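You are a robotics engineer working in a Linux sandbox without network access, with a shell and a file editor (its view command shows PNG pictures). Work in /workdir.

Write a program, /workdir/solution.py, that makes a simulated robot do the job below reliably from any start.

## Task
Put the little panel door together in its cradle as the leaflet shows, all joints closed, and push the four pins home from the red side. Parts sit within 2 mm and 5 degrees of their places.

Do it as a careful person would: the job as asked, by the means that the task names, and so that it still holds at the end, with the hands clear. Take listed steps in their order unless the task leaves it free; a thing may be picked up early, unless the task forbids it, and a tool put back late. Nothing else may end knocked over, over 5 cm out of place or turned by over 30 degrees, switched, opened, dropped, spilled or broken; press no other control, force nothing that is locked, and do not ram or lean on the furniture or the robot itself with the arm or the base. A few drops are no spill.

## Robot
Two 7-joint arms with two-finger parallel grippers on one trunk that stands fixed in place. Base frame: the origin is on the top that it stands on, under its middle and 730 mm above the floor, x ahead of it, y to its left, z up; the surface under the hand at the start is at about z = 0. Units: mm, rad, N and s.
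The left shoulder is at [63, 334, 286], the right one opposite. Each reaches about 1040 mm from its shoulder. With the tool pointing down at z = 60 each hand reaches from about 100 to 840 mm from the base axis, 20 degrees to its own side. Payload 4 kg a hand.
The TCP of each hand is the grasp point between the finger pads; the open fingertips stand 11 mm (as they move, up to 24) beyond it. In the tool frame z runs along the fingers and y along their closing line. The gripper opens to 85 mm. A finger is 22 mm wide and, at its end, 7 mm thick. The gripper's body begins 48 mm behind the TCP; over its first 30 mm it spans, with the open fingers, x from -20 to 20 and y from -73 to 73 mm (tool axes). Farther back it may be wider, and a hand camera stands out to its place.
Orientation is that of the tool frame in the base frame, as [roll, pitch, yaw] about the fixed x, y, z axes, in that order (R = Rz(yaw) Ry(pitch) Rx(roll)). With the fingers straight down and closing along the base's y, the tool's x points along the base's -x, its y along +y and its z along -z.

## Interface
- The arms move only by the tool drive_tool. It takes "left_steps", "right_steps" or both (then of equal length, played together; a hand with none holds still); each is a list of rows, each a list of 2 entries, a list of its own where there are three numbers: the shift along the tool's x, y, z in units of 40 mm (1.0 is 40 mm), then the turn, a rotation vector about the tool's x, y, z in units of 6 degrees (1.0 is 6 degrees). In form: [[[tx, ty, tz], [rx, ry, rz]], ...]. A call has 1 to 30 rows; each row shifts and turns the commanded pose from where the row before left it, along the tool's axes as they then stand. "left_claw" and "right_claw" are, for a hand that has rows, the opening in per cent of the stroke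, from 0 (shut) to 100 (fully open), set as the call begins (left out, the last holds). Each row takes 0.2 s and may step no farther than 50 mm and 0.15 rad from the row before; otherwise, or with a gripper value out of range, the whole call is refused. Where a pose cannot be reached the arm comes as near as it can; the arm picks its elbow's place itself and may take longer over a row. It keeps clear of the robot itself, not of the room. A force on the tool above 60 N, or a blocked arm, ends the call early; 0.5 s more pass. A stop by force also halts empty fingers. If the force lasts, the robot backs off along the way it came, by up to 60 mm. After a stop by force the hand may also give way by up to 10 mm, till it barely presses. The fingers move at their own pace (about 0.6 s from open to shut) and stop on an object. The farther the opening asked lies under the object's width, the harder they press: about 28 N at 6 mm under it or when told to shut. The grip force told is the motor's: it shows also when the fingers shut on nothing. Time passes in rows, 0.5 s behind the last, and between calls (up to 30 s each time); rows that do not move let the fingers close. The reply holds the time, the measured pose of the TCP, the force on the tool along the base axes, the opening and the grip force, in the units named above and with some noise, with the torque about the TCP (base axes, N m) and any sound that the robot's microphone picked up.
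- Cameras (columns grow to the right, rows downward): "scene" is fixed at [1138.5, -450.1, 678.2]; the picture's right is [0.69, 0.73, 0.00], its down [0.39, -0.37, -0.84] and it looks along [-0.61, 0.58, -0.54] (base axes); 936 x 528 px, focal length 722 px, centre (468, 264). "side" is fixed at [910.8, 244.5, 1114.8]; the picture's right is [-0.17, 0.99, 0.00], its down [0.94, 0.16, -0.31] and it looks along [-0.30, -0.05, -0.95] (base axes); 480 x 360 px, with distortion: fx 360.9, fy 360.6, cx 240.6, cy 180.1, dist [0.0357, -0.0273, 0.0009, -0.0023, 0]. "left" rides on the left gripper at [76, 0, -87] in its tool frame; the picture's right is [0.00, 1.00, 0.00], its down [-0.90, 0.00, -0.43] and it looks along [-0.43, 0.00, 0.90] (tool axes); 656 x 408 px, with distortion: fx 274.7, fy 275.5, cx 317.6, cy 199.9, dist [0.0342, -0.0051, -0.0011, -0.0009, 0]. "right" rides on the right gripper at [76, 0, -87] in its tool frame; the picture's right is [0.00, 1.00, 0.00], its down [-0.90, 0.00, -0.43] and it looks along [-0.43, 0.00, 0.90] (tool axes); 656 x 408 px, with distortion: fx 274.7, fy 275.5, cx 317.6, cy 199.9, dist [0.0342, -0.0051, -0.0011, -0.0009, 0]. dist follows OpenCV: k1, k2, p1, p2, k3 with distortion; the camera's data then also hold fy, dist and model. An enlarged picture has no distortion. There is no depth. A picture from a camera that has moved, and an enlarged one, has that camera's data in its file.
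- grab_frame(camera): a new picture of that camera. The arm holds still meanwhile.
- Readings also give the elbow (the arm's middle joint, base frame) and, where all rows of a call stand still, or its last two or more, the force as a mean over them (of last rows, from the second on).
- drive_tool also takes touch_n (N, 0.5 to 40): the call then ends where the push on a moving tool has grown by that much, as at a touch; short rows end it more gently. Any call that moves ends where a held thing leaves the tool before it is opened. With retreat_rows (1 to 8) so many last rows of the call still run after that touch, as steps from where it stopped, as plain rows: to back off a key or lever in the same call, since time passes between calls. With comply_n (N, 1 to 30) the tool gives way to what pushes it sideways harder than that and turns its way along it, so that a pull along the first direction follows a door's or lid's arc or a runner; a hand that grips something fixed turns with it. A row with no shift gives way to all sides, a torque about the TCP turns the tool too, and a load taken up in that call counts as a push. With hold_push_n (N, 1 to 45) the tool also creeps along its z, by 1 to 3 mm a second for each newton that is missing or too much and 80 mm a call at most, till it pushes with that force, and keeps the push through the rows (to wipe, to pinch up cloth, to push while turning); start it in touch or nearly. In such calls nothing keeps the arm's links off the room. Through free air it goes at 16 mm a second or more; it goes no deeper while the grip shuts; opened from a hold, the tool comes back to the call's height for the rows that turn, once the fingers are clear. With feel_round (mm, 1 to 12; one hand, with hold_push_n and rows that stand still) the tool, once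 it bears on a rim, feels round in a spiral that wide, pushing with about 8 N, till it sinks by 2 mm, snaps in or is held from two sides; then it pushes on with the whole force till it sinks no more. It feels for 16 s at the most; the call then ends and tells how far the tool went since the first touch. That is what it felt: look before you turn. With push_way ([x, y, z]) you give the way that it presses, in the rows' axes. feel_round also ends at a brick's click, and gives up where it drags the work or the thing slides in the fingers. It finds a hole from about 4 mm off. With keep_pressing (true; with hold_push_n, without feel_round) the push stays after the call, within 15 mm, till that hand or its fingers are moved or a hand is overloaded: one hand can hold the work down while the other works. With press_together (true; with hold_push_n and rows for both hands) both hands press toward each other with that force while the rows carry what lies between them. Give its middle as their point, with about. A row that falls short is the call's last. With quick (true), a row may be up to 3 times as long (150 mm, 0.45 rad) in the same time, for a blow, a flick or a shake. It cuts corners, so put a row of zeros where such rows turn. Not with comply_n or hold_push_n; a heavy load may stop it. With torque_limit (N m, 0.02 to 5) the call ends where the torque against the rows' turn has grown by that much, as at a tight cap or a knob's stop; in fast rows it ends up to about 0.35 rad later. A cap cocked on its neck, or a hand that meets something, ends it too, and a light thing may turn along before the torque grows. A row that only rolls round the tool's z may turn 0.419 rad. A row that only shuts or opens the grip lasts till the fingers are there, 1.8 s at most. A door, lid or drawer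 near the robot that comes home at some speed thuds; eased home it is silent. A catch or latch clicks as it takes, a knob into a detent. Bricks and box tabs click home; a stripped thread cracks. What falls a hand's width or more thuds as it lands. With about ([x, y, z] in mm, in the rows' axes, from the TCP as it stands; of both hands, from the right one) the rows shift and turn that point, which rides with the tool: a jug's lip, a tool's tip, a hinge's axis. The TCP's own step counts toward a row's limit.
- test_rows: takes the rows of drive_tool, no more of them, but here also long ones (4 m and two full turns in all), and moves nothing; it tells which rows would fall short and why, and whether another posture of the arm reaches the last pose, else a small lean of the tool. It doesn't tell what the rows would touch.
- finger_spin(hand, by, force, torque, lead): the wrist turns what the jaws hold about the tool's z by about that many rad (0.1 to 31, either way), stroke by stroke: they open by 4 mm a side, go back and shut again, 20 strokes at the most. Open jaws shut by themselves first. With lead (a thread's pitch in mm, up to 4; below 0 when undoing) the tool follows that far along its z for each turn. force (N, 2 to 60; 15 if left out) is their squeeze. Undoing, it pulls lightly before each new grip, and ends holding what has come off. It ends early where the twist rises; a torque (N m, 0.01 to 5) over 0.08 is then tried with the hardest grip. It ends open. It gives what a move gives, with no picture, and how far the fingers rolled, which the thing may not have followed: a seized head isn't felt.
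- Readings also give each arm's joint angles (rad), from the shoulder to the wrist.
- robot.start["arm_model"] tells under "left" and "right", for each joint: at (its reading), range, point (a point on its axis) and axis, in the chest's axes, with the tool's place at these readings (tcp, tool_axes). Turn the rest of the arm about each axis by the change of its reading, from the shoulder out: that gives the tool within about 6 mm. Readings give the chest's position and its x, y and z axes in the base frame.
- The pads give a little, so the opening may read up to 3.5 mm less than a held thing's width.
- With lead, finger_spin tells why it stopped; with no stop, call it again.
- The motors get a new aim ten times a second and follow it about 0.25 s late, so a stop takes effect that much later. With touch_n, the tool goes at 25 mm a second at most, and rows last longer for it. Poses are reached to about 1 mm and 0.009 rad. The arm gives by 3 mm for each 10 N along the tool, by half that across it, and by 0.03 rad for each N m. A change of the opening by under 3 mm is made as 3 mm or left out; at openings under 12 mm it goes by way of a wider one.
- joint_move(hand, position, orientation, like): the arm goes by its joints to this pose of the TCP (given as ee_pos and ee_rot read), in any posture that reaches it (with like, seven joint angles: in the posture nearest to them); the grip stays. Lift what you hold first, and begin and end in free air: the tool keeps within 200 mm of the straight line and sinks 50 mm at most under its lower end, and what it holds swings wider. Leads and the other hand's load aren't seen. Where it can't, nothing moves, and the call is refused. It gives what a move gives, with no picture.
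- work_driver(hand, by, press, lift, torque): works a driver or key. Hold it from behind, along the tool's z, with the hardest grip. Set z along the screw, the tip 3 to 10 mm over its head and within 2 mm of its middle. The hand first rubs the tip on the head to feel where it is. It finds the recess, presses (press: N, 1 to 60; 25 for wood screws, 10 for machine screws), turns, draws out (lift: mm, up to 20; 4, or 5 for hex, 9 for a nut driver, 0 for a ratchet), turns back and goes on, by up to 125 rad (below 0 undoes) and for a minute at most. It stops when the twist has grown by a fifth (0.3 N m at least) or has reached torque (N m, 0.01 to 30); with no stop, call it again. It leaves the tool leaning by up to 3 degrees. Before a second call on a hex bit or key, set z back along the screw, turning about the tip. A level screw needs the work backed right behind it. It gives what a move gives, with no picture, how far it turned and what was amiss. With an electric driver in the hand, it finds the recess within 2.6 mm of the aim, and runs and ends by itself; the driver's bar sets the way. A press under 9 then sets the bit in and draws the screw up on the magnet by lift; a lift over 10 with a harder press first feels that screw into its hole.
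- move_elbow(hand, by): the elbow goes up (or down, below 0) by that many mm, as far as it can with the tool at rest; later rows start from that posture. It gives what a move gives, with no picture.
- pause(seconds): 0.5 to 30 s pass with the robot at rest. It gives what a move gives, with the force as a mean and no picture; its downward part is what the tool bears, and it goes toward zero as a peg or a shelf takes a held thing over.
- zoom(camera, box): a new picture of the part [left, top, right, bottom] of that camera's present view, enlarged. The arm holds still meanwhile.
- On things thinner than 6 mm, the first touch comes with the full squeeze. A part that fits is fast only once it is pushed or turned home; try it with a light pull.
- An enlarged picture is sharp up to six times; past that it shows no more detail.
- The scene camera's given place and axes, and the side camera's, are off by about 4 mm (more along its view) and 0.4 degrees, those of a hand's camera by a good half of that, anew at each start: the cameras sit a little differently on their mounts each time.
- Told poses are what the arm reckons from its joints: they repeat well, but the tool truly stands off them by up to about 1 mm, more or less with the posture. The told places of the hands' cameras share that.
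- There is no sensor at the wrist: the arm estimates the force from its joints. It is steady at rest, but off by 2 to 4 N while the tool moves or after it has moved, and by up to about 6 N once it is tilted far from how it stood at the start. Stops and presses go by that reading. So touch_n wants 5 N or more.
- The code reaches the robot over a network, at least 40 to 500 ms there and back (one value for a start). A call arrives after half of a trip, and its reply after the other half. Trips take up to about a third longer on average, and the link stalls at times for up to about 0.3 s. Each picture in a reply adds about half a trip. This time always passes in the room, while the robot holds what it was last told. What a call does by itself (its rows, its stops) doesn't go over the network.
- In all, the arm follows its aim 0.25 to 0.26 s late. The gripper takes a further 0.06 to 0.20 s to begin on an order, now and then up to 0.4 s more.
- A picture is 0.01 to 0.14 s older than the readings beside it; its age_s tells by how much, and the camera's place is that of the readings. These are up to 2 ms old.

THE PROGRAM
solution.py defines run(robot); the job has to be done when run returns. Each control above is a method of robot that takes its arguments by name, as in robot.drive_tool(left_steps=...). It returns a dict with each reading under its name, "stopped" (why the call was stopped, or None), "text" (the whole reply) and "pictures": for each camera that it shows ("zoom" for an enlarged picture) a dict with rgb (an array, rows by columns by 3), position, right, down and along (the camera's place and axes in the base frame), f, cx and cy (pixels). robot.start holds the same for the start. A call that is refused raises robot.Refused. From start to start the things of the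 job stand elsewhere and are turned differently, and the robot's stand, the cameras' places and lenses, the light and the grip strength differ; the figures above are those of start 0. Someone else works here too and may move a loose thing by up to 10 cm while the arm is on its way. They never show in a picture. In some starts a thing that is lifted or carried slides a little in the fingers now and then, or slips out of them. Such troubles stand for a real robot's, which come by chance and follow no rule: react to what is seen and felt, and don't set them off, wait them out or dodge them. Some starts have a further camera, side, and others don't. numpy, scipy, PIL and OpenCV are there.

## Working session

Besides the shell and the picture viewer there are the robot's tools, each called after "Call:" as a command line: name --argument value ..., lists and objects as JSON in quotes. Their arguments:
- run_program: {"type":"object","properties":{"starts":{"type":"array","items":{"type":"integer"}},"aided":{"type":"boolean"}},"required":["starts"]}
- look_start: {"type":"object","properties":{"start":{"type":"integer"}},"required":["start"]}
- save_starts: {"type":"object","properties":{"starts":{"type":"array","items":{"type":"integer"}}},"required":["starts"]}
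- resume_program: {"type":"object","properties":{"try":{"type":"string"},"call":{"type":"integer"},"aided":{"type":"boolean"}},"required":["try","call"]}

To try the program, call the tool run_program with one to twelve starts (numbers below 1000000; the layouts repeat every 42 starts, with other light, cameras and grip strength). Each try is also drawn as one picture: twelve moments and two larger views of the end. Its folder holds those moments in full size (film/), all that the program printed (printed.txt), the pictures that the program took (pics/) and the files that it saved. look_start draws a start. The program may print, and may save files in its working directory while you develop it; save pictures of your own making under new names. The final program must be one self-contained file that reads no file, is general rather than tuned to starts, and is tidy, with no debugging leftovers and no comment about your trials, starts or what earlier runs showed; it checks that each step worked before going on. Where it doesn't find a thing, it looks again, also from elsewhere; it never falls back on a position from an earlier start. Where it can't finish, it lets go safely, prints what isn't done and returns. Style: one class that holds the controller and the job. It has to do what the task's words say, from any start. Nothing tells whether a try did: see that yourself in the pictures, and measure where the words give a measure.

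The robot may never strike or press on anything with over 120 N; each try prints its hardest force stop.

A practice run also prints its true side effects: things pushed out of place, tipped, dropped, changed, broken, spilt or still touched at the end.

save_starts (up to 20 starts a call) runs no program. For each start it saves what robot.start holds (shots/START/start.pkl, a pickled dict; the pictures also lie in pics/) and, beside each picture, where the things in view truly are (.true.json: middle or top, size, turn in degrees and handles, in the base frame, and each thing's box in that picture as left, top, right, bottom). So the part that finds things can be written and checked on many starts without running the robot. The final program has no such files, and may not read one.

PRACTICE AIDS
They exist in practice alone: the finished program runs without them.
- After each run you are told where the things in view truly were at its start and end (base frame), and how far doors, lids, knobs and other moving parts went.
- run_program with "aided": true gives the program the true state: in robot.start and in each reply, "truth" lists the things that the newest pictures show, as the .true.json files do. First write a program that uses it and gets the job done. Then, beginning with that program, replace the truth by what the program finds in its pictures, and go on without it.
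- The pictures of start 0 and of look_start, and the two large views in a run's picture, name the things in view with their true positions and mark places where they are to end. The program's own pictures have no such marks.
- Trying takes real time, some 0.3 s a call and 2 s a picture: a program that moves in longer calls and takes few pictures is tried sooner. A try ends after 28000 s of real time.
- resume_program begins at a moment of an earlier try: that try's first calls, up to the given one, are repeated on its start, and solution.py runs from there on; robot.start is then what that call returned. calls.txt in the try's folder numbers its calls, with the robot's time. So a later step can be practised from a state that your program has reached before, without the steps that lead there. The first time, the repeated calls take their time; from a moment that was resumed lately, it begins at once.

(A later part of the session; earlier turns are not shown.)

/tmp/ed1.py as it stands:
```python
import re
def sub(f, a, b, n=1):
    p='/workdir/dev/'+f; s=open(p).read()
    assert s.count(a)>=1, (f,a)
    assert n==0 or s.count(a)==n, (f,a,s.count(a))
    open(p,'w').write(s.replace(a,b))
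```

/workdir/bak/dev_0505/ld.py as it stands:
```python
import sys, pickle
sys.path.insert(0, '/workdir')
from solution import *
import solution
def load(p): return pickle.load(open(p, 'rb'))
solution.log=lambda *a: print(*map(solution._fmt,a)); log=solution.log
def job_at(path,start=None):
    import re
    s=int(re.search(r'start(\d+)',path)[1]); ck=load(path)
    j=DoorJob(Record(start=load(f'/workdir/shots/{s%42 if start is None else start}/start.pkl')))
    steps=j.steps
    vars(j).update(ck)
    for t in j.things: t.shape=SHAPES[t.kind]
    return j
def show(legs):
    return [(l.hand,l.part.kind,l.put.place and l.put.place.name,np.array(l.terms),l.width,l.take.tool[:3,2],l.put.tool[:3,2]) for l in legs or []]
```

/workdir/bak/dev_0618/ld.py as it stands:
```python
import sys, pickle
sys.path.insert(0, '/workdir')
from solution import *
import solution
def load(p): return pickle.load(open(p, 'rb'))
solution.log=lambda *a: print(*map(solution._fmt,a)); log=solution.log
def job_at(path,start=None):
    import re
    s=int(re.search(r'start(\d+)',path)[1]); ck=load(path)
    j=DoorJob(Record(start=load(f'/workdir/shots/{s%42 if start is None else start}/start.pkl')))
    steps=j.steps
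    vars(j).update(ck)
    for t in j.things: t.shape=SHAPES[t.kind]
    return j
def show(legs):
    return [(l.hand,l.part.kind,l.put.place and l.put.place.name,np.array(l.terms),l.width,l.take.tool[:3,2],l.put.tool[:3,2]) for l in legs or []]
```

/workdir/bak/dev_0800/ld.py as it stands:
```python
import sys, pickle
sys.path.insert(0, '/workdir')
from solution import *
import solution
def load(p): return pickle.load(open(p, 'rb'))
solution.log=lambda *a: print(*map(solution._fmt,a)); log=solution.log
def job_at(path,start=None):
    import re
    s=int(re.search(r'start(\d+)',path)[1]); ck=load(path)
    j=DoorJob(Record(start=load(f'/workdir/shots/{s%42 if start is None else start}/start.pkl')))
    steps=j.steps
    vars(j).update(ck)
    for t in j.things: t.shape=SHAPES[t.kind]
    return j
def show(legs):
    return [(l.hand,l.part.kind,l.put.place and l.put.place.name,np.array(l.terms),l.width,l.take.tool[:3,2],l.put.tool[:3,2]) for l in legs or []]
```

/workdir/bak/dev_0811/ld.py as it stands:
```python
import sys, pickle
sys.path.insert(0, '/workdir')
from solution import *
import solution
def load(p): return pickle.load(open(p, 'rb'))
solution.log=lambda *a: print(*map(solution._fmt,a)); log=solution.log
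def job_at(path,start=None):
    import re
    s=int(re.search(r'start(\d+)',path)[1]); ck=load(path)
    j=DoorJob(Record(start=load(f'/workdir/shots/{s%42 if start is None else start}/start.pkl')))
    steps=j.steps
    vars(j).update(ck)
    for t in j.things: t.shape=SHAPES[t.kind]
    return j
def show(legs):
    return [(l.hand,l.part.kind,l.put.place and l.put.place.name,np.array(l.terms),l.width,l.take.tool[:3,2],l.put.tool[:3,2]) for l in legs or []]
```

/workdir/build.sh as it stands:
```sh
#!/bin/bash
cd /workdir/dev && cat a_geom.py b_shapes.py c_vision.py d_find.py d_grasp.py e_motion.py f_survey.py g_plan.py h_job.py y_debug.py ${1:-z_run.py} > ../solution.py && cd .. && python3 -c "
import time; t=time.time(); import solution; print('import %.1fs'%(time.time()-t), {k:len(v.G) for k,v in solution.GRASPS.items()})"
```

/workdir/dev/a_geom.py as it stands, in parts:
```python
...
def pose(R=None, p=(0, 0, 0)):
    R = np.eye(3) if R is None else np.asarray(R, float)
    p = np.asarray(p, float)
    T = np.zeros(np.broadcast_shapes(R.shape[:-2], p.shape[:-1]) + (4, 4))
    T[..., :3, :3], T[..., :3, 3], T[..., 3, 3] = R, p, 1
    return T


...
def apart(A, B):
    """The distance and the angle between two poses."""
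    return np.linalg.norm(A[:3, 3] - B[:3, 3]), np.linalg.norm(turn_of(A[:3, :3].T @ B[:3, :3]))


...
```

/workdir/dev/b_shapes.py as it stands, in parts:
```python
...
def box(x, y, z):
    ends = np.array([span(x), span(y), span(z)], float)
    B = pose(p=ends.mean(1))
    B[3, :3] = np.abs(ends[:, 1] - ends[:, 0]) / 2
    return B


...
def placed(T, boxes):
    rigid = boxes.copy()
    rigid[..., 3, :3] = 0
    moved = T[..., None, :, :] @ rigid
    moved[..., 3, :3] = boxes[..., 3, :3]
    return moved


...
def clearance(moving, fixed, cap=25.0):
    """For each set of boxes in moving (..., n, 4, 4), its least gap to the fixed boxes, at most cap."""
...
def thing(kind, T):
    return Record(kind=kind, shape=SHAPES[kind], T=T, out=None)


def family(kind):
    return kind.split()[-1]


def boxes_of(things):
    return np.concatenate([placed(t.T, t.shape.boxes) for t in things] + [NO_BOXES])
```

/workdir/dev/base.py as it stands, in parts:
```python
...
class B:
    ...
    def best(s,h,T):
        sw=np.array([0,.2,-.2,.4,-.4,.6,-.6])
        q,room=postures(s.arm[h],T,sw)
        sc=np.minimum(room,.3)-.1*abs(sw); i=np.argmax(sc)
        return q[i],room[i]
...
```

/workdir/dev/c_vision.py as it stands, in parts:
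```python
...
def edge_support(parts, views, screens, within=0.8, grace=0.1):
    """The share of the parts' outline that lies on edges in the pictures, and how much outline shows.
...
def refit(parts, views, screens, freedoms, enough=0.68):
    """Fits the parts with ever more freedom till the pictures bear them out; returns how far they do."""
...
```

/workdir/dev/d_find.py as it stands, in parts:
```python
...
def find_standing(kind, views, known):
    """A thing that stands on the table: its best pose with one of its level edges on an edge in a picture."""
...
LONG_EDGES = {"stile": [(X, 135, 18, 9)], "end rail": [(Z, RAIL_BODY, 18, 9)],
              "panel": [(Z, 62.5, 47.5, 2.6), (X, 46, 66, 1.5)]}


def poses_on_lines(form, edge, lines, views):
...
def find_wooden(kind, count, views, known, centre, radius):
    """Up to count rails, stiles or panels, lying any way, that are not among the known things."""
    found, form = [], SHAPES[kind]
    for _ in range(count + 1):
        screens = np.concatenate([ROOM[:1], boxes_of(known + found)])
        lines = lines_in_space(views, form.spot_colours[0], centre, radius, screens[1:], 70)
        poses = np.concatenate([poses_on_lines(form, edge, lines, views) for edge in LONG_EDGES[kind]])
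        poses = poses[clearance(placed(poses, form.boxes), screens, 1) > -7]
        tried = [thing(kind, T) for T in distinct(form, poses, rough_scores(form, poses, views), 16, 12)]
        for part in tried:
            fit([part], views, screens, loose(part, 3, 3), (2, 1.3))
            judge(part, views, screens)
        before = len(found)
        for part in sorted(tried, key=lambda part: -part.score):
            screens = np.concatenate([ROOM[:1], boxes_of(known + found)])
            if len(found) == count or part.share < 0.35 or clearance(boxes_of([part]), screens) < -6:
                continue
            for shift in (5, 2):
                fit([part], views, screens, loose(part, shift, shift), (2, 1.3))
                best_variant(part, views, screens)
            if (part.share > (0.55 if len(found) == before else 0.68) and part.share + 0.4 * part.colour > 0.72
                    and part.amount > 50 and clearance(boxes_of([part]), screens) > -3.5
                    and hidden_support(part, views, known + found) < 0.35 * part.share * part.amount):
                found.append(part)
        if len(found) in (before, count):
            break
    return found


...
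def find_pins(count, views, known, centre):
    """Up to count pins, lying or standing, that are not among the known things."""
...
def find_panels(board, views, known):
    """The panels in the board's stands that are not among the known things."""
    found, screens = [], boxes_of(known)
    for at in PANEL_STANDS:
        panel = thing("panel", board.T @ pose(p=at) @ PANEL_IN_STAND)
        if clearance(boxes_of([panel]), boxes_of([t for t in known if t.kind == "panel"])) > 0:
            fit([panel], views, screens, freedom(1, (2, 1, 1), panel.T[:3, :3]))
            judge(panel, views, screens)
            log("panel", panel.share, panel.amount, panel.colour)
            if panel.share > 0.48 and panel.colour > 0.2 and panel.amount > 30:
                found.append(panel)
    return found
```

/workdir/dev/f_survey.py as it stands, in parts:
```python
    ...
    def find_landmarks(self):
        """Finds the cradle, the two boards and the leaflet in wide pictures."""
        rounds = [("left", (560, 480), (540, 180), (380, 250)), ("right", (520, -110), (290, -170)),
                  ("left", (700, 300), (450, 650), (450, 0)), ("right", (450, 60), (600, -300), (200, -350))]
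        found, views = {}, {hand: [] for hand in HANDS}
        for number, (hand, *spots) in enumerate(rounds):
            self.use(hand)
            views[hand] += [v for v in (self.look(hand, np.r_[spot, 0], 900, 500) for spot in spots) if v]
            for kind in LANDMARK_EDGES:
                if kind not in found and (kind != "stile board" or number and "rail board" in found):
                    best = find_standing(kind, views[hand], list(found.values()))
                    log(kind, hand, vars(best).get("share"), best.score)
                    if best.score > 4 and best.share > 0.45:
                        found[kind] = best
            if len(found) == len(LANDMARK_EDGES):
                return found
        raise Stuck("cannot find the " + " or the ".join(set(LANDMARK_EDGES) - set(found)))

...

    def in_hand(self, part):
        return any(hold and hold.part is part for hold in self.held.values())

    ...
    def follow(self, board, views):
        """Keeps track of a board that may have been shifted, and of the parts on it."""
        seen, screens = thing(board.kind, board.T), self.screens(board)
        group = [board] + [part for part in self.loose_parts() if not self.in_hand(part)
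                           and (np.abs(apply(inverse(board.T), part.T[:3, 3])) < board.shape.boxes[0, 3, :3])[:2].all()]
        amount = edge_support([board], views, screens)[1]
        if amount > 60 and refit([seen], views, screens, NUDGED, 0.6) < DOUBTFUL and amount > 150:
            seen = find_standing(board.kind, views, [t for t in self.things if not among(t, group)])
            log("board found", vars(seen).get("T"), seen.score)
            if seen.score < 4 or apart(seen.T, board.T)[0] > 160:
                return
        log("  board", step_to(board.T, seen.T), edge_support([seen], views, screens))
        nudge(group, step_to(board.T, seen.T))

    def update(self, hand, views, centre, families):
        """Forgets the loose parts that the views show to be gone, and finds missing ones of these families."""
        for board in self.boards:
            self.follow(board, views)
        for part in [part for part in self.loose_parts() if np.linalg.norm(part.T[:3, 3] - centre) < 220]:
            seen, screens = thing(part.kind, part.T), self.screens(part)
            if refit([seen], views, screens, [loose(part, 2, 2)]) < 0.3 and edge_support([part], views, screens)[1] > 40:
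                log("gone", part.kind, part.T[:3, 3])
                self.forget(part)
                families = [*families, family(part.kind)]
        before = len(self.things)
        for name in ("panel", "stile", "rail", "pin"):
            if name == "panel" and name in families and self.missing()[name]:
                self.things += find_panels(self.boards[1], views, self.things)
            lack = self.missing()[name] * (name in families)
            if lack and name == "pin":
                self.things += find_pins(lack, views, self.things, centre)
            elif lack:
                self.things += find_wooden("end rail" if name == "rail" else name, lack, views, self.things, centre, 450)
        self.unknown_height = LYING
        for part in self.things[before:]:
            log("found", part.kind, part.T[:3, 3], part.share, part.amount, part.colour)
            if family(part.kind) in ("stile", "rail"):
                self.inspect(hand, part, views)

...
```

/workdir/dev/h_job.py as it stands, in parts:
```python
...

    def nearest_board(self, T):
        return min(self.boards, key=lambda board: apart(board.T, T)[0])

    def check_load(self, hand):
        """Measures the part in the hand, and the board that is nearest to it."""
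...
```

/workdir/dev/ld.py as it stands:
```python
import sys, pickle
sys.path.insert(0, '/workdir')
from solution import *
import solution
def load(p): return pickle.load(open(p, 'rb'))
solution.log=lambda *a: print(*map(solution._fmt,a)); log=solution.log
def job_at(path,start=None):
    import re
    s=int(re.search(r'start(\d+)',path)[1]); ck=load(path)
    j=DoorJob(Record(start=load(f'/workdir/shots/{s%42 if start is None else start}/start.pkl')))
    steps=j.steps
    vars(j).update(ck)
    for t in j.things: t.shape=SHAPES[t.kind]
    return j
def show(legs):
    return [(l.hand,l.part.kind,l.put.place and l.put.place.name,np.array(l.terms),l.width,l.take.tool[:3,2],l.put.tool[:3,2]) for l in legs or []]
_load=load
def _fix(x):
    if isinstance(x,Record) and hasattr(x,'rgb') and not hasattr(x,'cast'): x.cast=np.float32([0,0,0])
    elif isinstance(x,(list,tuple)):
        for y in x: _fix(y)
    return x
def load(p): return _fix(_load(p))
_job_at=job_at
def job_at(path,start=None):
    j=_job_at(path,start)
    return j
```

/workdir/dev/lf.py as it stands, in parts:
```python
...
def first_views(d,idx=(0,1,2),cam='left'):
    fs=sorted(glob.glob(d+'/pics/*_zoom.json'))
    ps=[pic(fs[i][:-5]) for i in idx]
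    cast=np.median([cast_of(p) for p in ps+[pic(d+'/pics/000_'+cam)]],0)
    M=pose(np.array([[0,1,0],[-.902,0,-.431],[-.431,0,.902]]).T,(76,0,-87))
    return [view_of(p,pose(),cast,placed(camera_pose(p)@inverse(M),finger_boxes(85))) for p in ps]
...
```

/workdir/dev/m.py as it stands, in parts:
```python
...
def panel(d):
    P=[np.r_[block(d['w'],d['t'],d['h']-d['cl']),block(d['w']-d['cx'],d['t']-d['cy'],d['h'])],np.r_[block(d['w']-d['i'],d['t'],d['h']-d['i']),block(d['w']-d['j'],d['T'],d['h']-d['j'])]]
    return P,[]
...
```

```bash
cd /workdir/dev && cat > lf3.py <<'EOF'
from lf import *
for d in sorted(glob.glob('/workdir/runs/03[012]_*'))[int(sys.argv[1])::4]:
    vs=first_views(d)
    cks=sorted(glob.glob(d+'/ck_*.pkl'),key=lambda f:int(f.split('_')[-1][:-4]))
    if not cks: continue
    ref={t.kind:t.T for t in load(cks[0])['things']}
    cr=thing('cradle',ref['cradle']); out=[]
    for k in ('leaflet','rail board','cradle'):
        blk=Record(T=ref[k],shape=Record(boxes=np.array([box(20,20,(-50,12 if k=='leaflet' else 8))])))
        g=find_standing(k,vs,[blk]+[cr]*(k!='cradle'))
        out.append('%s %.2f %4.0f score %5.2f off %4.0f'%(k,g.share,g.amount,g.score,apart(g.T,ref[k])[0]) if np.isfinite(g.score) else 'none')
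    print(d[-11:],' | '.join(out),flush=True)
EOF
(python3 lf3.py 0 > /tmp/a0 & python3 lf3.py 1 > /tmp/a1; wait); cat /tmp/a0 /tmp/a1
```

```text
030_start10 leaflet 0.52  284 score  4.09 off  507 | rail board 0.32  764 score  1.97 off  500 | cradle 0.30  738 score  1.56 off  295
030_start18 none | rail board 0.42  498 score -0.61 off  647 | cradle 0.30  768 score -1.55 off  351
030_start23 none | rail board 0.35  439 score -2.45 off  653 | cradle 0.40  675 score  3.65 off  264
031_start20 leaflet 0.25  632 score -0.53 off  163 | rail board 0.48  485 score  0.96 off  708 | cradle 0.26  807 score -5.02 off  119
031_start44 leaflet 0.22  635 score -1.35 off  411 | none | cradle 0.27  368 score -1.55 off  116
031_start48 leaflet 0.22  684 score -1.50 off  326 | rail board 0.34  486 score  0.31 off  555 | cradle 0.31  609 score -0.51 off  326
032_start44 leaflet 0.23  635 score -1.20 off  411 | rail board 0.39  688 score -2.03 off  187 | cradle 0.21  792 score -4.18 off  186
032_start51 leaflet 0.33  749 score  1.43 off  255 | none | cradle 0.34  810 score  1.05 off  200
032_start55 leaflet 0.35  637 score  1.86 off  300 | none | cradle 0.37  634 score  0.42 off  349
030_start11 none | rail board 0.35  443 score -1.09 off  633 | cradle 0.38  624 score  0.24 off  246
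030_start19 none | rail board 0.36  454 score  0.45 off  656 | none
030_start24 leaflet 0.24  606 score -0.93 off  349 | none | none
031_start25 leaflet 0.45  243 score  2.64 off  516 | none | none
031_start45 none | rail board 0.38  401 score -1.52 off  636 | none
/031_start9 leaflet 0.48  233 score  3.09 off  476 | none | cradle 0.37  741 score  0.13 off  298
032_start47 none | none | cradle 0.36  504 score  0.42 off  223
032_start56 none | rail board 0.32  609 score -1.10 off  688 | cradle 0.39  673 score  0.81 off  226
```

```bash
cd /workdir && cat > /tmp/e7.py <<'EOF'
exec(open('/tmp/ed1.py').read())
sub('f_survey.py','if best.score > 4 and best.share > 0.45:','if best.score > 5 - number / 2 and best.share > 0.45:')
EOF
python3 /tmp/e7.py && ./build.sh && cd dev && ls ../runs/032_start43 | grep -v -E "^(o_|s_|ck_|sight|hover|depth)" && cat > rg.py <<'EOF'
from ld import *
import glob,time
solution.log=lambda *a:None
for d in sorted(glob.glob('/workdir/runs/03[012]_*'))[int(sys.argv[1])::2]:
    cks=sorted(glob.glob(d+'/ck_*.pkl'),key=lambda f:int(f.split('_')[-1][:-4]))
    if not cks or '031_start44' in d: continue
    ref=load(cks[0])['things']; out=[]
    for f,kind,n,bk in zip(sorted(glob.glob(d+'/board_*.pkl')),('stile','end rail'),(2,3),('stile board','rail board')):
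        vs,th=load(f); known=[thing(*t) for t in th]; b=[t for t in known if t.kind==bk][0]
        if n==3: P=find_panels(b,vs,known); known+=P; out.append('P'+','.join('%.2f'%p.share for p in P))
        F=find_wooden(kind,n,vs,known,b.T[:3,3],450)
        for p in F: out.append('%.2f/%.0f'%(p.share,min(apart(p.T,r.T)[0] for r in ref if family(r.kind)==family(kind))))
        if len(F)<n: out.append('MISSING '+kind)
        if n==2:
            known+=F; F=find_pins(4,vs,known,b.T[:3,3]); out.append('pins %d %.2f'%(len(F),min([p.share for p in F]+[1])))
    print(d[-11:],*out,'| was searched' if any(int(g.split('_')[-1][:-4])<int(cks[0].split('_')[-1][:-4]) for g in glob.glob(d+'/search_*')) else '',flush=True)
EOF
(timeout 560 python3 rg.py 0 > /tmp/a0 & timeout 560 python3 rg.py 1 > /tmp/a1; wait); cat /tmp/a0 /tmp/a1
```

```text
import 2.1s {'stile': 752, 'end rail': 1092, 'centre rail': 546, 'panel': 104, 'pin': 712}
board_032.pkl
board_051.pkl
calls.txt
film
film.png
log.txt
pics
printed.txt
search_221.pkl
solution.py
030_start10 0.78/0 0.80/0 pins 4 0.60 P0.71,0.69 0.73/3 0.76/1 0.77/1 
030_start16 0.87/0 0.89/0 pins 4 0.74 P0.74,0.69 0.83/1 0.84/1 0.75/0 
030_start18 0.86/0 0.85/0 pins 4 0.76 P0.61,0.60 0.75/1 0.71/1 0.60/1 
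030_start20 0.84/0 0.84/0 pins 4 0.74 P0.66,0.67 0.75/1 0.74/1 0.69/1 
030_start23 0.80/0 0.82/0 pins 4 0.72 P0.72,0.67 0.84/2 0.83/1 0.81/0 
/031_start0 0.85/0 0.85/0 pins 4 0.72 P0.73,0.68 0.78/1 0.76/2 0.76/2 
031_start20 0.84/0 0.85/0 pins 4 0.73 P0.67,0.66 0.74/0 0.75/1 0.69/1 
031_start26 0.84/0 0.88/0 pins 4 0.77 P0.61,0.61 0.74/1 0.73/1 0.72/1 
031_start46 0.83/0 0.80/0 pins 4 0.70 P0.62,0.60 0.75/1 0.71/2 0.75/2 
031_start48 0.89/0 0.88/0 pins 4 0.76 P0.69 0.76/1 0.72/0 0.72/1 
032_start42 0.81/0 0.81/0 pins 4 0.67 P0.68,0.64 0.77/2 0.75/1 0.74/2 
032_start44 0.86/0 0.87/0 pins 4 0.71 P0.60,0.59 0.70/1 0.72/1 0.69/1 
032_start49 0.88/0 0.89/0 pins 4 0.74 P0.61,0.62 0.79/1 0.75/1 0.75/2 
032_start51 0.84/2 0.86/2 pins 4 0.72 P0.67,0.68 0.79/1 0.78/1 0.78/0 
032_start53 0.90/2 0.92/2 pins 4 0.77 P0.67,0.70 0.84/1 0.79/1 0.83/1 
032_start55 0.84/0 0.85/0 pins 4 0.72 P0.71,0.66 0.79/1 0.79/1 0.77/1 
030_start11 0.82/0 0.86/0 pins 4 0.76 P0.68,0.70 0.82/1 0.81/1 0.82/0 
030_start17 0.77/0 0.78/0 pins 4 0.71 P0.61,0.62 0.74/1 0.70/1 0.74/1 
030_start19 0.81/0 0.80/0 pins 4 0.70 P0.71,0.67 0.80/2 0.84/2 0.80/1 
030_start21 0.79/0 0.80/0 pins 4 0.71 P0.78,0.75 0.82/1 0.81/1 0.78/1 
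030_start24 0.86/0 0.84/0 pins 4 0.75 P0.54,0.55 0.70/0 0.67/1 0.67/2 
/031_start1 0.84/0 0.82/0 pins 4 0.71 P0.66,0.66 0.75/1 0.79/0 0.83/1 
031_start25 0.80/0 0.76/0 pins 4 0.71 P0.55,0.56 0.69/2 0.66/93 MISSING end rail | was searched
031_start27 0.86/0 0.83/0 pins 4 0.72 P0.72,0.66 0.80/2 0.80/1 0.71/2 
031_start45 0.86/0 0.86/0 pins 4 0.71 P0.70,0.70 0.77/2 0.85/2 0.80/2 
031_start47 0.79/0 0.81/0 pins 4 0.73 P0.67,0.68 0.77/2 0.76/1 0.75/2 
/031_start9 0.79/0 0.81/0 pins 4 0.70 P0.71,0.66 0.74/1 0.73/1 0.78/1 
032_start43 0.89/2 0.88/10 pins 4 0.71 P0.56,0.59 0.69/1 0.68/1 0.72/1 
032_start47 0.78/4 0.81/4 pins 4 0.73 P0.67,0.68 0.77/2 0.78/1 0.76/1 
032_start50 0.85/0 0.89/0 pins 4 0.73 P0.78,0.78 0.89/1 0.81/1 0.81/0 
032_start54 0.87/0 0.85/0 pins 4 0.73 P0.70,0.67 0.79/0 0.81/1 0.83/0 
032_start56 0.91/1 0.89/0 pins 4 0.74 P0.69,0.65 0.82/1 0.77/1 0.80/1 
```

```bash
cd /workdir/runs && grep -E "  board|stile \[" 032_start43/log.txt | head -12; grep -E "  board" 032_start47/log.txt | head -5; grep -E "panel|search" 031_start48/log.txt | head -8; grep -E "found|search|TRUTH|gone" 031_start25/log.txt | head -20
```

```text
32   board [-0.0 0.0 -0.0][0.0 -0.0 0.0] (0.83 1350.53)
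32   board [1.5 1.0 0.2][-0.0 -0.0 0.1] (0.75 209.02)
32 found stile [603.1 -55.8 26.8] 0.89 1034.49 0.73
32 identify stile [603.1 -55.8 26.8] [-0.0 -0.0 1.0] 1.85 6
32 found stile [550.2 -103.5 26.8] 0.79 529.44 0.49
32 identify stile [550.2 -103.5 26.8] [-0.0 0.0 -1.0] 1.84 6
51   board [-1.3 1.8 -0.8][-0.0 0.0 -0.1] (0.72 71.85)
51   board [0.0 0.0 -0.0][0.1 0.0 -0.0] (0.59 2001.46)
52 TRUTH-OFF oak stile [559.0 -104.0 27.0] 175.00 180 10.38
69 PLAN bottom stile ((left bottom stile [1.8 0.0 2.8] 18 [0.0 0.0 -1.0] [-0.0 -0.0 -1.0])) 0.80 190.40
72 hover stile [1.3 -1.6 1.0][-0.1 -0.2 -0.1] 0.83 220.39 0.91
75 hover stile [0.2 -0.2 0.8][0.0 0.2 -0.0] 0.88 216.97 0.90
35   board [-0.0 -0.0 -0.0][-0.0 -0.0 0.0] (0.68 1318.09)
35   board [0.0 0.0 0.0][0.0 0.0 0.0] (0.00 0.00)
54   board [3.9 0.7 -0.6][0.0 -0.0 -0.0] (0.83 75.13)
54   board [-0.0 -0.0 -0.0][-0.0 -0.0 -0.0] (0.69 2021.36)
122   board [-0.2 0.1 0.7][0.0 0.1 0.1] (0.82 106.29)
52 panel 0.63 533.87 0.16
52 panel 0.69 548.02 0.80
52 found panel [642.7 582.7 78.9] 0.69 548.02 0.80
72 search left [537.4 605.2 0.0] Counter({'panel': 1})
83 panel 0.70 754.02 0.68
83 found panel [534.1 645.1 79.0] 0.70 754.02 0.68
262 PLAN first panel ((left first panel [0.0 0.0 0.0] 13.80 [0.0 0.0 -1.0] [-0.0 0.0 -1.0])) 0.80 565.10
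265 hover panel [-0.2 0.3 -0.3][0.3 0.1 0.2] 0.69 133.67 0.76
32 found stile [536.0 -1.7 29.3] 0.85 953.40 0.71
32 found stile [560.4 -112.0 29.4] 0.82 528.58 0.62
32 found pin [562.8 -322.3 8.7] 0.73 98.78 0.62
32 found pin [496.7 -61.9 17.4] 0.71 109.79 0.61
32 found pin [714.4 -247.4 28.6] 0.76 93.94 0.69
32 found pin [364.1 -55.1 8.5] 0.71 83.47 0.72
51 found panel [528.3 584.6 78.5] 0.55 519.07 0.90
51 found panel [623.7 505.7 79.7] 0.56 495.03 0.91
51 found centre rail [544.0 464.4 19.1] 0.69 508.63 0.54
58 found centre rail [671.7 522.9 20.2] 0.70 410.34 0.52
77 search left [524.0 544.3 -0.0] Counter({'rail': 1})
87 search left [515.2 712.1 -0.9] Counter({'rail': 1})
93 search left [336.0 500.8 -0.4] Counter({'rail': 1})
100 search left [715.5 520.8 -0.4] Counter({'rail': 1})
106 search left [536.4 309.5 0.2] Counter({'rail': 1})
157 TRUTH-OFF oak end rail [623.0 606.0 18.0] -73.00 90 95.11
234 TRUTH-OFF oak end rail [577.0 376.0 9.0] 80.00 90 216.37
246 search left [524.0 544.3 -0.0] Counter({'rail': 1})
257 found end rail [579.5 375.6 8.3] 0.69 454.23 0.59
475 TRUTH-OFF oak stile [590.0 194.0 211.0] 180.00 178 7.13
```

```bash
cd /workdir && cat > /tmp/e8.py <<'EOF'
exec(open('/tmp/ed1.py').read())
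sub('d_find.py','panel.share > 0.48 and panel.colour > 0.2','panel.share > 0.48 and panel.colour > -0.2')
sub('f_survey.py','''        for board in self.boards:
            self.follow(board, views)
''','''        self.follow(self.nearest_board(pose(p=centre)), views)
''')
sub('f_survey.py','''        amount = edge_support([board], views, screens)[1]
        if amount > 60 and refit(''','''        share, amount = edge_support([board], views, screens)
        if share < 0.55 and amount > 60 and refit(''')
sub('h_job.py','''    def nearest_board(self, T):
        return min(self.boards, key=lambda board: apart(board.T, T)[0])

''','')
sub('f_survey.py','''    def in_hand(self, part):''','''    def nearest_board(self, T):
        return min(self.boards, key=lambda board: apart(board.T, T)[0])

    def in_hand(self, part):''')
EOF
python3 /tmp/e8.py && ./build.sh && cd dev && cat > r25.py <<'EOF'
from lf import *
d='/workdir/runs/031_start25'
fs=sorted(glob.glob(d+'/search_*.pkl'))
cast=first_views(d)[0].cast; print(cast,fs)
oj=solution.judge
def judge2(p,*a):
    r=oj(p,*a)
    if np.linalg.norm(p.T[:3,3]-(623,606,18))<25: print('   cand',p.kind,p.T[:3,3],'%.2f %.0f %.2f'%(p.share,p.amount,p.colour))
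    return r
solution.judge=judge2
for f in fs[:2]:
  for c in (0*cast,cast):
    vs,th,spot=load(f); known=[thing(*t) for t in th]
    for v in vs: v.cast=c
    print(f,c,[(p.T[:3,3],p.share) for p in find_wooden('end rail',1,vs,known,spot,450)])
vs,th,spot=load(fs[0])
cv2.imwrite('/tmp/m.png',np.concatenate([np.concatenate([v.rgb for v in vs[i:i+3]],1) for i in (0,3,6)])[...,::-1])
EOF
python3 r25.py
```

```text
import 2.3s {'stile': 752, 'end rail': 1092, 'centre rail': 546, 'panel': 104, 'pin': 712}
[ 0.   -0.01 -0.01] ['/workdir/runs/031_start25/search_087.pkl', '/workdir/runs/031_start25/search_093.pkl', '/workdir/runs/031_start25/search_100.pkl', '/workdir/runs/031_start25/search_106.pkl', '/workdir/runs/031_start25/search_112.pkl', '/workdir/runs/031_start25/search_257.pkl', '/workdir/runs/031_start25/search_501.pkl']
   cand end rail [625.86 605.93  19.12] 0.68 631 0.58
   cand end rail [625.74 606.56  18.3 ] 0.68 572 0.46
   cand end rail [637.72 609.39  19.48] 0.25 643 0.51
   cand end rail [626.56 606.49  18.62] 0.65 551 0.59
   cand end rail [625.68 605.08  22.16] 0.61 573 0.61
   cand end rail [647.   612.12  18.95] 0.24 631 0.46
   cand end rail [609.86 601.63  17.83] 0.26 524 0.37
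   cand end rail [644.97 612.23  17.65] 0.27 570 0.41
   cand end rail [625.4  607.25  21.18] 0.46 628 0.54
   cand end rail [625.27 605.5   21.3 ] 0.56 653 0.60
   cand end rail [612.79 601.91  19.62] 0.30 551 0.44
   cand end rail [625.85 606.33  18.12] 0.66 563 0.51
   cand end rail [640.82 611.25  19.71] 0.25 617 0.43
/workdir/runs/031_start25/search_087.pkl [ 0. -0. -0.] []
   cand end rail [625.86 605.93  19.12] 0.68 631 0.65
   cand end rail [625.74 606.56  18.3 ] 0.68 572 0.53
   cand end rail [637.72 609.39  19.48] 0.25 643 0.57
   cand end rail [626.56 606.49  18.62] 0.65 551 0.66
   cand end rail [625.68 605.08  22.16] 0.61 573 0.68
   cand end rail [647.   612.12  18.95] 0.24 631 0.52
   cand end rail [609.86 601.63  17.83] 0.26 524 0.43
   cand end rail [625.4  607.25  21.18] 0.46 628 0.61
   cand end rail [644.97 612.23  17.65] 0.27 570 0.47
   cand end rail [612.79 601.91  19.62] 0.30 551 0.51
   cand end rail [625.27 605.5   21.3 ] 0.56 653 0.67
   cand end rail [625.85 606.33  18.12] 0.66 563 0.57
/workdir/runs/031_start25/search_087.pkl [ 0.   -0.01 -0.01] []
   cand end rail [625.78 606.11  18.59] 0.74 684 0.50
   cand end rail [625.66 606.7   18.85] 0.68 707 0.45
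   cand end rail [613.44 602.69  18.58] 0.29 660 0.36
   cand end rail [625.49 606.79  19.28] 0.70 645 0.47
   cand end rail [625.89 606.09  21.81] 0.56 735 0.49
   cand end rail [608.92 602.29  30.36] 0.32 639 0.41
   cand end rail [603.06 599.29  18.49] 0.33 634 0.30
   cand end rail [623.74 605.54  28.06] 0.40 664 0.39
   cand end rail [627.37 597.23  28.91] 0.27 931 0.36
   cand end rail [622.95 610.41  26.69] 0.40 565 0.51
   cand end rail [626.95 598.91  38.98] 0.30 597 0.27
   cand end rail [617.82 594.86  29.28] 0.24 911 0.37
   cand end rail [623.26 614.29  39.15] 0.30 576 0.23
   cand centre rail [625.28 606.63  20.78] 0.42 809 0.57
   cand end rail [625.37 606.59  19.95] 0.52 604 0.60
   cand end rail [625.86 605.12  19.82] 0.43 766 0.51
   cand centre rail [625.95 605.44  21.03] 0.43 773 0.54
   cand end rail [625.39 606.6   20.08] 0.52 606 0.60
   cand end rail [625.96 605.29  20.37] 0.45 780 0.47
   cand centre rail [625.73 606.23  18.77] 0.67 752 0.47
   cand end rail [625.78 606.28  18.54] 0.69 699 0.47
   cand end rail [625.74 606.19  18.7 ] 0.75 684 0.55
   cand centre rail [625.74 606.07  18.8 ] 0.68 809 0.53
   cand end rail [625.73 606.15  18.78] 0.74 701 0.55
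   cand end rail [625.76 606.25  18.6 ] 0.69 694 0.47
/workdir/runs/031_start25/search_093.pkl [ 0. -0. -0.] []
   cand end rail [625.68 606.24  18.69] 0.74 661 0.59
   cand end rail [625.66 606.7   18.85] 0.68 707 0.53
   cand end rail [613.44 602.69  18.58] 0.29 660 0.43
   cand end rail [625.49 606.79  19.28] 0.70 645 0.55
   cand end rail [625.89 606.09  21.81] 0.56 735 0.56
   cand end rail [604.83 601.1   30.25] 0.33 623 0.45
   cand end rail [603.06 599.29  18.49] 0.33 634 0.37
   cand end rail [623.74 605.54  28.06] 0.40 664 0.46
   cand end rail [622.95 610.41  26.69] 0.40 565 0.58
   cand end rail [627.37 597.23  28.91] 0.27 931 0.42
   cand end rail [626.95 598.91  38.98] 0.30 597 0.33
   cand end rail [617.82 594.86  29.28] 0.24 911 0.44
   cand end rail [623.26 614.29  39.15] 0.30 576 0.29
   cand centre rail [625.28 606.63  20.78] 0.42 809 0.64
   cand end rail [625.37 606.59  19.95] 0.52 604 0.67
   cand end rail [625.86 605.12  19.82] 0.43 766 0.58
   cand centre rail [625.95 605.44  21.03] 0.43 773 0.61
   cand end rail [625.39 606.6   20.08] 0.52 606 0.67
   cand end rail [625.96 605.29  20.37] 0.45 780 0.54
   cand centre rail [625.73 606.23  18.77] 0.67 752 0.54
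   cand end rail [625.78 606.28  18.54] 0.69 699 0.55
   cand end rail [625.74 606.19  18.7 ] 0.75 684 0.62
   cand centre rail [625.74 606.07  18.8 ] 0.68 809 0.60
   cand end rail [625.73 606.15  18.78] 0.74 701 0.62
   cand end rail [625.76 606.25  18.6 ] 0.69 694 0.55
/workdir/runs/031_start25/search_093.pkl [ 0.   -0.01 -0.01] []
```

View /tmp/m.png

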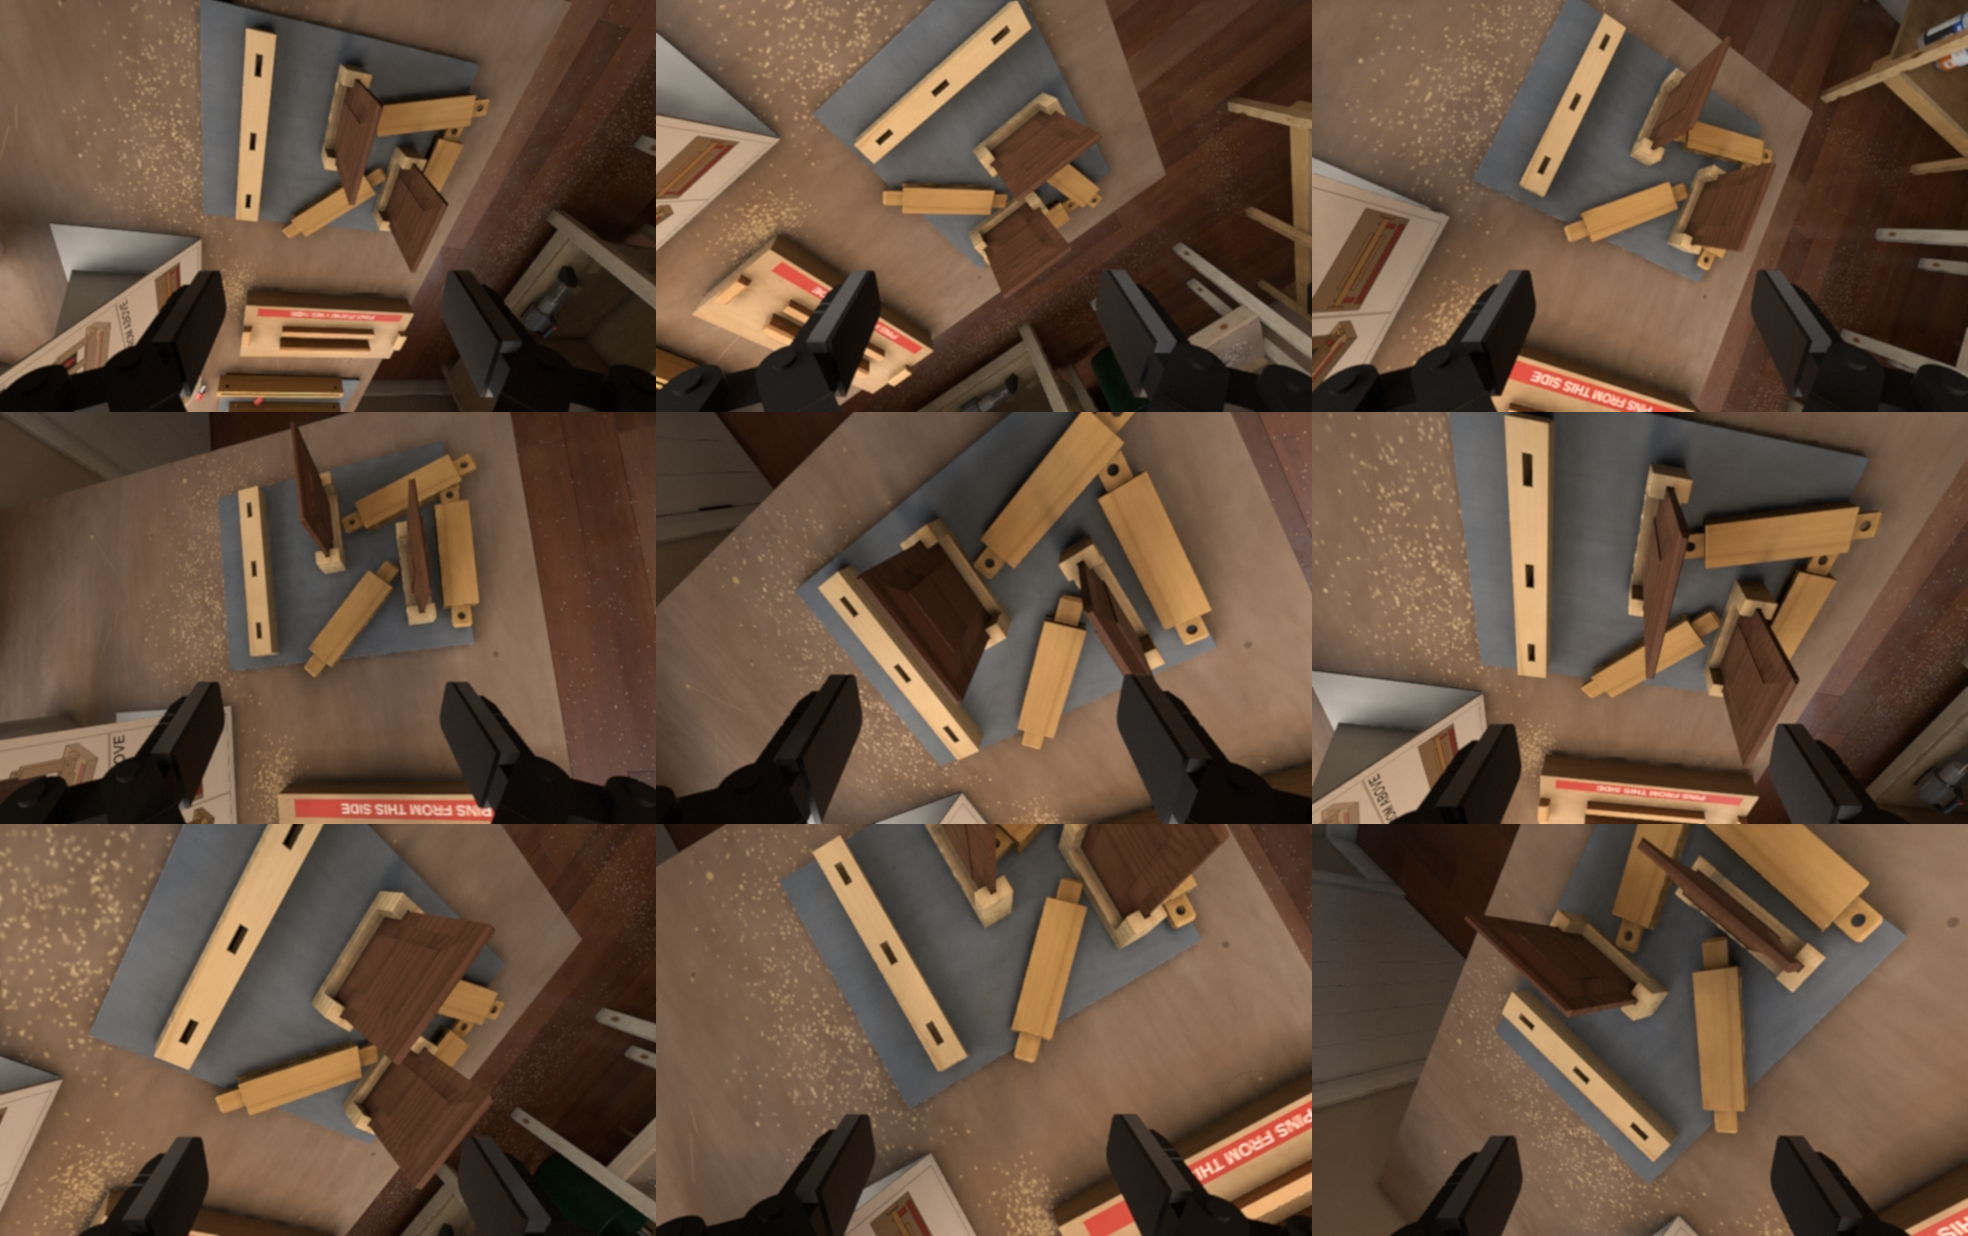

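```bash
cd /workdir && cat > /tmp/e9.py <<'EOF'
exec(open('/tmp/ed1.py').read())
sub('d_find.py','''        poses = poses[clearance(placed(poses, form.boxes), screens, 1) > -7]
        tried = [thing(kind, T)''','''        poses = poses[clearance(placed(poses, form.boxes[:1]), screens, 1) > -INTERLOCK]
        tried = [thing(kind, T)''')
sub('d_find.py','part.share < 0.35 or clearance(boxes_of([part]), screens) < -6:','part.share < 0.35 or clearance(boxes_of([part])[:1], screens) < -INTERLOCK:')
sub('d_find.py','''            if (part.share > (0.55 if len(found) == before else 0.68) and part.share + 0.4 * part.colour > 0.72
                    and part.amount > 50 and clearance(boxes_of([part]), screens) > -3.5
''','''            needed = 0.68 if len(found) > before else 0.62 if clearance(boxes_of([part]), screens) < -3.5 else 0.55
            if (part.share > needed and part.share + 0.4 * part.colour > 0.72 and part.amount > 50
                    and clearance(boxes_of([part])[:1], screens) > -INTERLOCK
''')
sub('d_find.py','''              "panel": [(Z, 62.5, 47.5, 2.6), (X, 46, 66, 1.5)]}
''','''              "panel": [(Z, 62.5, 47.5, 2.6), (X, 46, 66, 1.5)]}
INTERLOCK = 11.0    # how far one part may seem to reach into another, as a tenon does that lies in a groove
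''')
EOF
python3 /tmp/e9.py && ./build.sh && cd dev && sed -i 's/^    if np.linalg.norm(p.T.*$/    pass/' r25.py && python3 r25.py && python3 gh.py
```

```text
import 1.6s {'stile': 752, 'end rail': 1092, 'centre rail': 546, 'panel': 104, 'pin': 712}
[ 0.   -0.01 -0.01] ['/workdir/runs/031_start25/search_087.pkl', '/workdir/runs/031_start25/search_093.pkl', '/workdir/runs/031_start25/search_100.pkl', '/workdir/runs/031_start25/search_106.pkl', '/workdir/runs/031_start25/search_112.pkl', '/workdir/runs/031_start25/search_257.pkl', '/workdir/runs/031_start25/search_501.pkl']
/workdir/runs/031_start25/search_087.pkl [ 0. -0. -0.] [(array([625.71, 605.82,  19.34]), 0.675414698894015)]
/workdir/runs/031_start25/search_087.pkl [ 0.   -0.01 -0.01] [(array([625.58, 606.61,  19.15]), 0.6852827590370106)]
/workdir/runs/031_start25/search_093.pkl [ 0. -0. -0.] [(array([625.79, 606.03,  18.71]), 0.7439718169619809)]
/workdir/runs/031_start25/search_093.pkl [ 0.   -0.01 -0.01] [(array([625.74, 606.02,  18.79]), 0.7434899269303017)]
031_start47/search_249 centre rail [664.7  403.47  15.11] 0.83 467 [ 21.32 116.69]
030_start21/board_* end rail [394.75 430.09  16.43] 0.82 431 [ 52.88 168.81]
030_start21/board_* end rail [594.49 393.45  36.44] 0.81 443 [17.84 94.08]
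030_start21/board_* centre rail [569.04 366.8   18.73] 0.78 376 [ 9.36 82.99]
030_start24/board_* end rail [705.   393.91  19.63] 0.70 335 [ 6.52 60.77]
030_start24/board_* end rail [471.88 439.68  45.34] 0.67 483 [10.79 93.17]
030_start24/board_* centre rail [541.5  615.86  18.3 ] 0.67 426 [ 1.71 31.73]
030_start21/board_0[23]* stile [598.03 -32.39  28.01] 0.79 1007 [ 50.16 109.25]
030_start21/board_0[23]* stile [ 548.38 -126.23   27.71] 0.80 529 [ 1.49 11.37]
030_start17/board_0[23]* stile [591.01 -87.93  27.8 ] 0.77 1044 [ 1.19 19.33]
030_start17/board_0[23]* stile [ 548.9  -125.4    27.98] 0.78 565 [0.63 9.54]
031_start1/board_0[23]* stile [603.13 -56.85  27.07] 0.84 1037 [ 2.56 14.68]
031_start1/board_0[23]* stile [ 559.03 -105.63   27.34] 0.82 533 [0.64 8.33]
031_start1/board_* end rail [505.81 363.47  18.66] 0.75 497 [ 2.33 30.87]
031_start1/board_* end rail [662.59 502.54  21.35] 0.79 405 [ 9.36 23.69]
031_start1/board_* centre rail [700.34 350.16  17.88] 0.83 382 [ 2.81 65.78]
```

```bash
cd /workdir/runs && sed -n '/^13[0-9] /,/^24[0-9] /p' 032_start44/log.txt | grep -E "PLAN|FAILED|hover|closed|room|door found|identity" | cut -c1-250; grep -E "^(31[0-9]|32[0-9]|33[0-9]) " 032_start44/log.txt | cut -c1-200;  grep -E "^(5[5-9][0-9]) " 032_start44/log.txt | cut -c1-200
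```

```text
133   identity centre rail 0.00 0.87
133   room 25.00
155 PLAN first end rail ((left second end rail [1.4 2.6 0.0] 36.00 [0.7 -0.1 -0.7] [0.7 0.2 -0.7])) 0.80 292.90
159 hover end rail [-0.6 0.4 0.5][0.1 0.3 0.0] 0.84 129.68 0.81
162 hover end rail [0.5 0.1 -0.5][0.1 -0.1 0.0] 0.87 119.79 0.70
167 closed [0.1 0.0 0.2][0.3 0.1 -0.1] 35.90 [0.2 -0.8 1.8]
168 FAILED end rail
168 PLAN first end rail ((left second end rail [0.0 0.0 4.0] 36.00 [0.7 -0.1 -0.7] [0.7 0.2 -0.7])) 0.80 318.90
168 FAILED end rail
168 PLAN first end rail ((left second end rail [0.0 0.0 8.0] 36.00 [0.7 -0.1 -0.7] [0.7 0.2 -0.7])) 0.80 318.90
168 FAILED end rail
168 PLAN first end rail ((left None [0.0 0.0 1.1] 36.00 [0.7 -0.1 -0.7] [0.5 0.5 -0.7]) (left second end rail [1.4 1.2 0.0] 36.00 [0.5 0.5 -0.7] [0.7 0.2 -0.7])) 0.80 318.90
187 hover end rail [0.3 -0.2 -0.0][0.1 -0.1 -0.1] 0.73 122.70 0.85
190 hover end rail [0.3 0.2 -0.3][-0.1 0.0 0.0] 0.72 115.27 0.82
195 closed [-0.4 -0.1 0.1][-0.1 -0.1 -0.2] 35.90 [-1.0 -0.3 0.0]
200   identity end rail 0.00 0.00
200   room 25.00
226 PLAN first end rail ((left None [2.6 0.8 0.6] 36.00 [0.2 -0.5 -0.9] [0.3 0.4 -0.9]) (right first end rail [1.4 1.4 0.0] 36.00 [0.6 0.6 -0.5] [0.5 0.2 -0.9])) 0.80 440.20
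231 hover end rail [0.5 0.6 0.4][0.2 -0.1 -0.0] 0.84 129.52 0.79
234 hover end rail [0.1 -0.1 -0.1][0.1 -0.1 -0.0] 0.85 118.32 0.80
239 closed [-0.9 -0.6 0.0][0.2 0.1 -0.1] 35.90 [1.2 -0.8 -0.9]
240 FAILED end rail
311   door [-0.3 0.2 0.1][0.1 0.0 -0.0] (0.69 223.46) False
311   scene [0.2 -0.2 -0.2][-0.1 0.0 0.0] 0.79 890.12
311   part [-0.3 0.2 -0.1][0.0 -0.1 -0.1] ((0.72 131.08) (0.70 140.28))
315     advance True 0.64 [-1.2 -0.2 -1.0] 14.00
316     advance True 0.31 [0.3 -1.3 -0.7] 14.00
317     advance False 6.59 [-0.8 -0.1 0.1] 14.00
319   door [0.3 0.0 -1.0][0.1 0.2 0.0] (0.78 237.04) False
319   scene [-0.6 -0.1 0.9][-0.1 -0.1 0.0] 0.78 825.39
319   part [0.4 -0.5 -0.8][0.1 0.1 -0.1] ((0.68 96.14) (0.64 56.82))
319   misfit -7 0.32
323   door [-0.5 0.1 0.1][0.0 -0.0 -0.1] (0.67 573.55) False
323   scene [0.6 -0.0 0.0][-0.0 -0.0 0.1] 0.76 945.08
323   part [0.2 0.3 0.1][0.2 -0.2 -0.2] ((0.64 113.16) (0.68 106.17))
323 RESULT first panel 0.66 0.06 ([0.1 0.1] [0.6 0.1]) st[-1,0,57]/0 ra[-119,0,134]/180 ra[-1,0,134]/180 ra[116,0,134]/0 pa[-60,-1,134]/0
323 CHECKPOINT first panel 629.90
323 PLAN second panel ((left second panel [0.0 0.0 0.0] 13.80 [-0.0 -0.0 -1.0] [-0.0 0.0 -1.0])) 0.80 629.90
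326 hover panel [-0.5 -0.2 -0.7][0.4 -0.0 0.1] 0.57 131.17 0.80
326 FAILED panel
326 search left [707.5 139.9 0.0] Counter({'panel': 1})
327 TRUTH-OFF raised walnut panel [708.0 140.0 78.0] 49.00 0 286.89
338   board [0.0 0.0 0.0][0.0 0.0 0.0] (0.00 0.00)
338   board [-0.4 0.5 -0.6][0.0 -0.0 -0.1] (0.66 1629.40)
338 panel 0.29 518.27 -0.52
338 panel 0.70 549.49 0.94
338 found panel [707.1 140.4 77.7] 0.70 549.49 0.94
338 CHECKPOINT second panel 665.50
338 PLAN second panel ((left second panel [0.0 0.0 0.0] 13.80 [-0.0 0.0 -1.0] [-0.0 0.0 -1.0])) 0.80 665.50
553     advance True 0.46 [0.7 -2.1 -2.2] 14.80
555   depth 10.25 nominal 10.39 0.70 st[-1,0,57]/0 st[-1,0,211]/180 pi[116,-11,63]/92 pi[-118,-25,206]/88 pi[-118,-12
556     advance True 0.45 [-0.3 -3.1 -2.1] 14.80
558   depth 19.70 nominal 20.53 0.71 st[-1,0,57]/0 st[-1,0,211]/180 pi[116,-11,63]/92 pi[-118,-15,206]/88 pi[-118,-12
559     advance True 0.65 [-1.6 -1.1 -1.5] 14.80
561   depth 22.89 nominal 25.98 0.68 st[-1,0,57]/0 st[0,2,211]/179 pi[116,-11,63]/92 pi[-117,-9,205]/88 pi[-118,-12,6
565   door [0.1 -0.3 0.1][-0.0 -0.0 -0.0] (0.69 629.07) False
565   scene [-0.1 0.3 -0.2][0.1 0.0 -0.1] 0.73 537.72
565   part [-0.5 -0.4 -1.1][0.2 -1.9 1.6] ((0.80 31.29) (0.88 18.76))
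565 RESULT first upper pin 0.83 0.62 ([0.6 0.6] [0.5 2.2]) st[-1,0,57]/0 st[0,0,211]/180 pi[116,-11,63]/92 pi[-117,-12,205]/92 pi[-118,-12,63]/92 ra[-118,0,134]/180 ra[-1,0,134]/180 ra[117,0,134]/0 pa
565 CHECKPOINT first upper pin 1051.40
565 PLAN second upper pin ((left None [6.0 1.5 0.8] 52 [0.0 0.0 -1.0] [-0.0 -0.0 -1.0]) (left second upper pin [0.3 0.6 0.8] 15 [-0.0 -0.0 -1.0] [-0.0 -0.0 -1.0])) 0.80 1051.40
568 hover pin [-0.2 -0.2 0.0][0.3 0.0 1.6] 0.88 75.52 0.62
570 TRUTH-OFF drawbore pin [213.0 -232.0 17.0] 44.00 90 24.37
570     advance True 1.06 [0.2 -0.6 -1.5] 75.10
571 TRUTH-OFF drawbore pin [241.0 -247.0 17.0] 53.00 90 56.13
571 hover pin [0.0 0.0 0.0][0.0 0.0 0.0] 0.28 78.24 -0.71
572 TRUTH-OFF drawbore pin [254.0 -248.0 17.0] 54.00 90 271.17
572 FAILED pin
572 search right [191.8 -220.0 0.0] Counter({'pin': 1})
588   board [-0.1 0.1 -0.9][0.0 0.0 -0.1] (0.78 1131.24)
588   board [0.0 0.0 0.0][0.0 0.0 0.0] (0.00 0.00)
588 found pin [253.3 -247.6 16.0] 0.78 127.44 0.67
588 CHECKPOINT second upper pin 1098.90
588 PLAN second upper pin ((left second upper pin [0.3 0.7 0.8] 15 [-0.0 -0.0 -1.0] [-0.0 -0.0 -1.0])) 0.80 1098.90
594 hover pin [0.5 -0.2 -0.3][-0.6 -0.9 1.3] 0.76 87.22 0.65
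596     advance True 0.40 [1.0 -1.6 0.3] 38.00
597 hover pin [0.5 -0.4 -0.3][0.4 0.6 -0.5] 0.82 88.22 0.68
```

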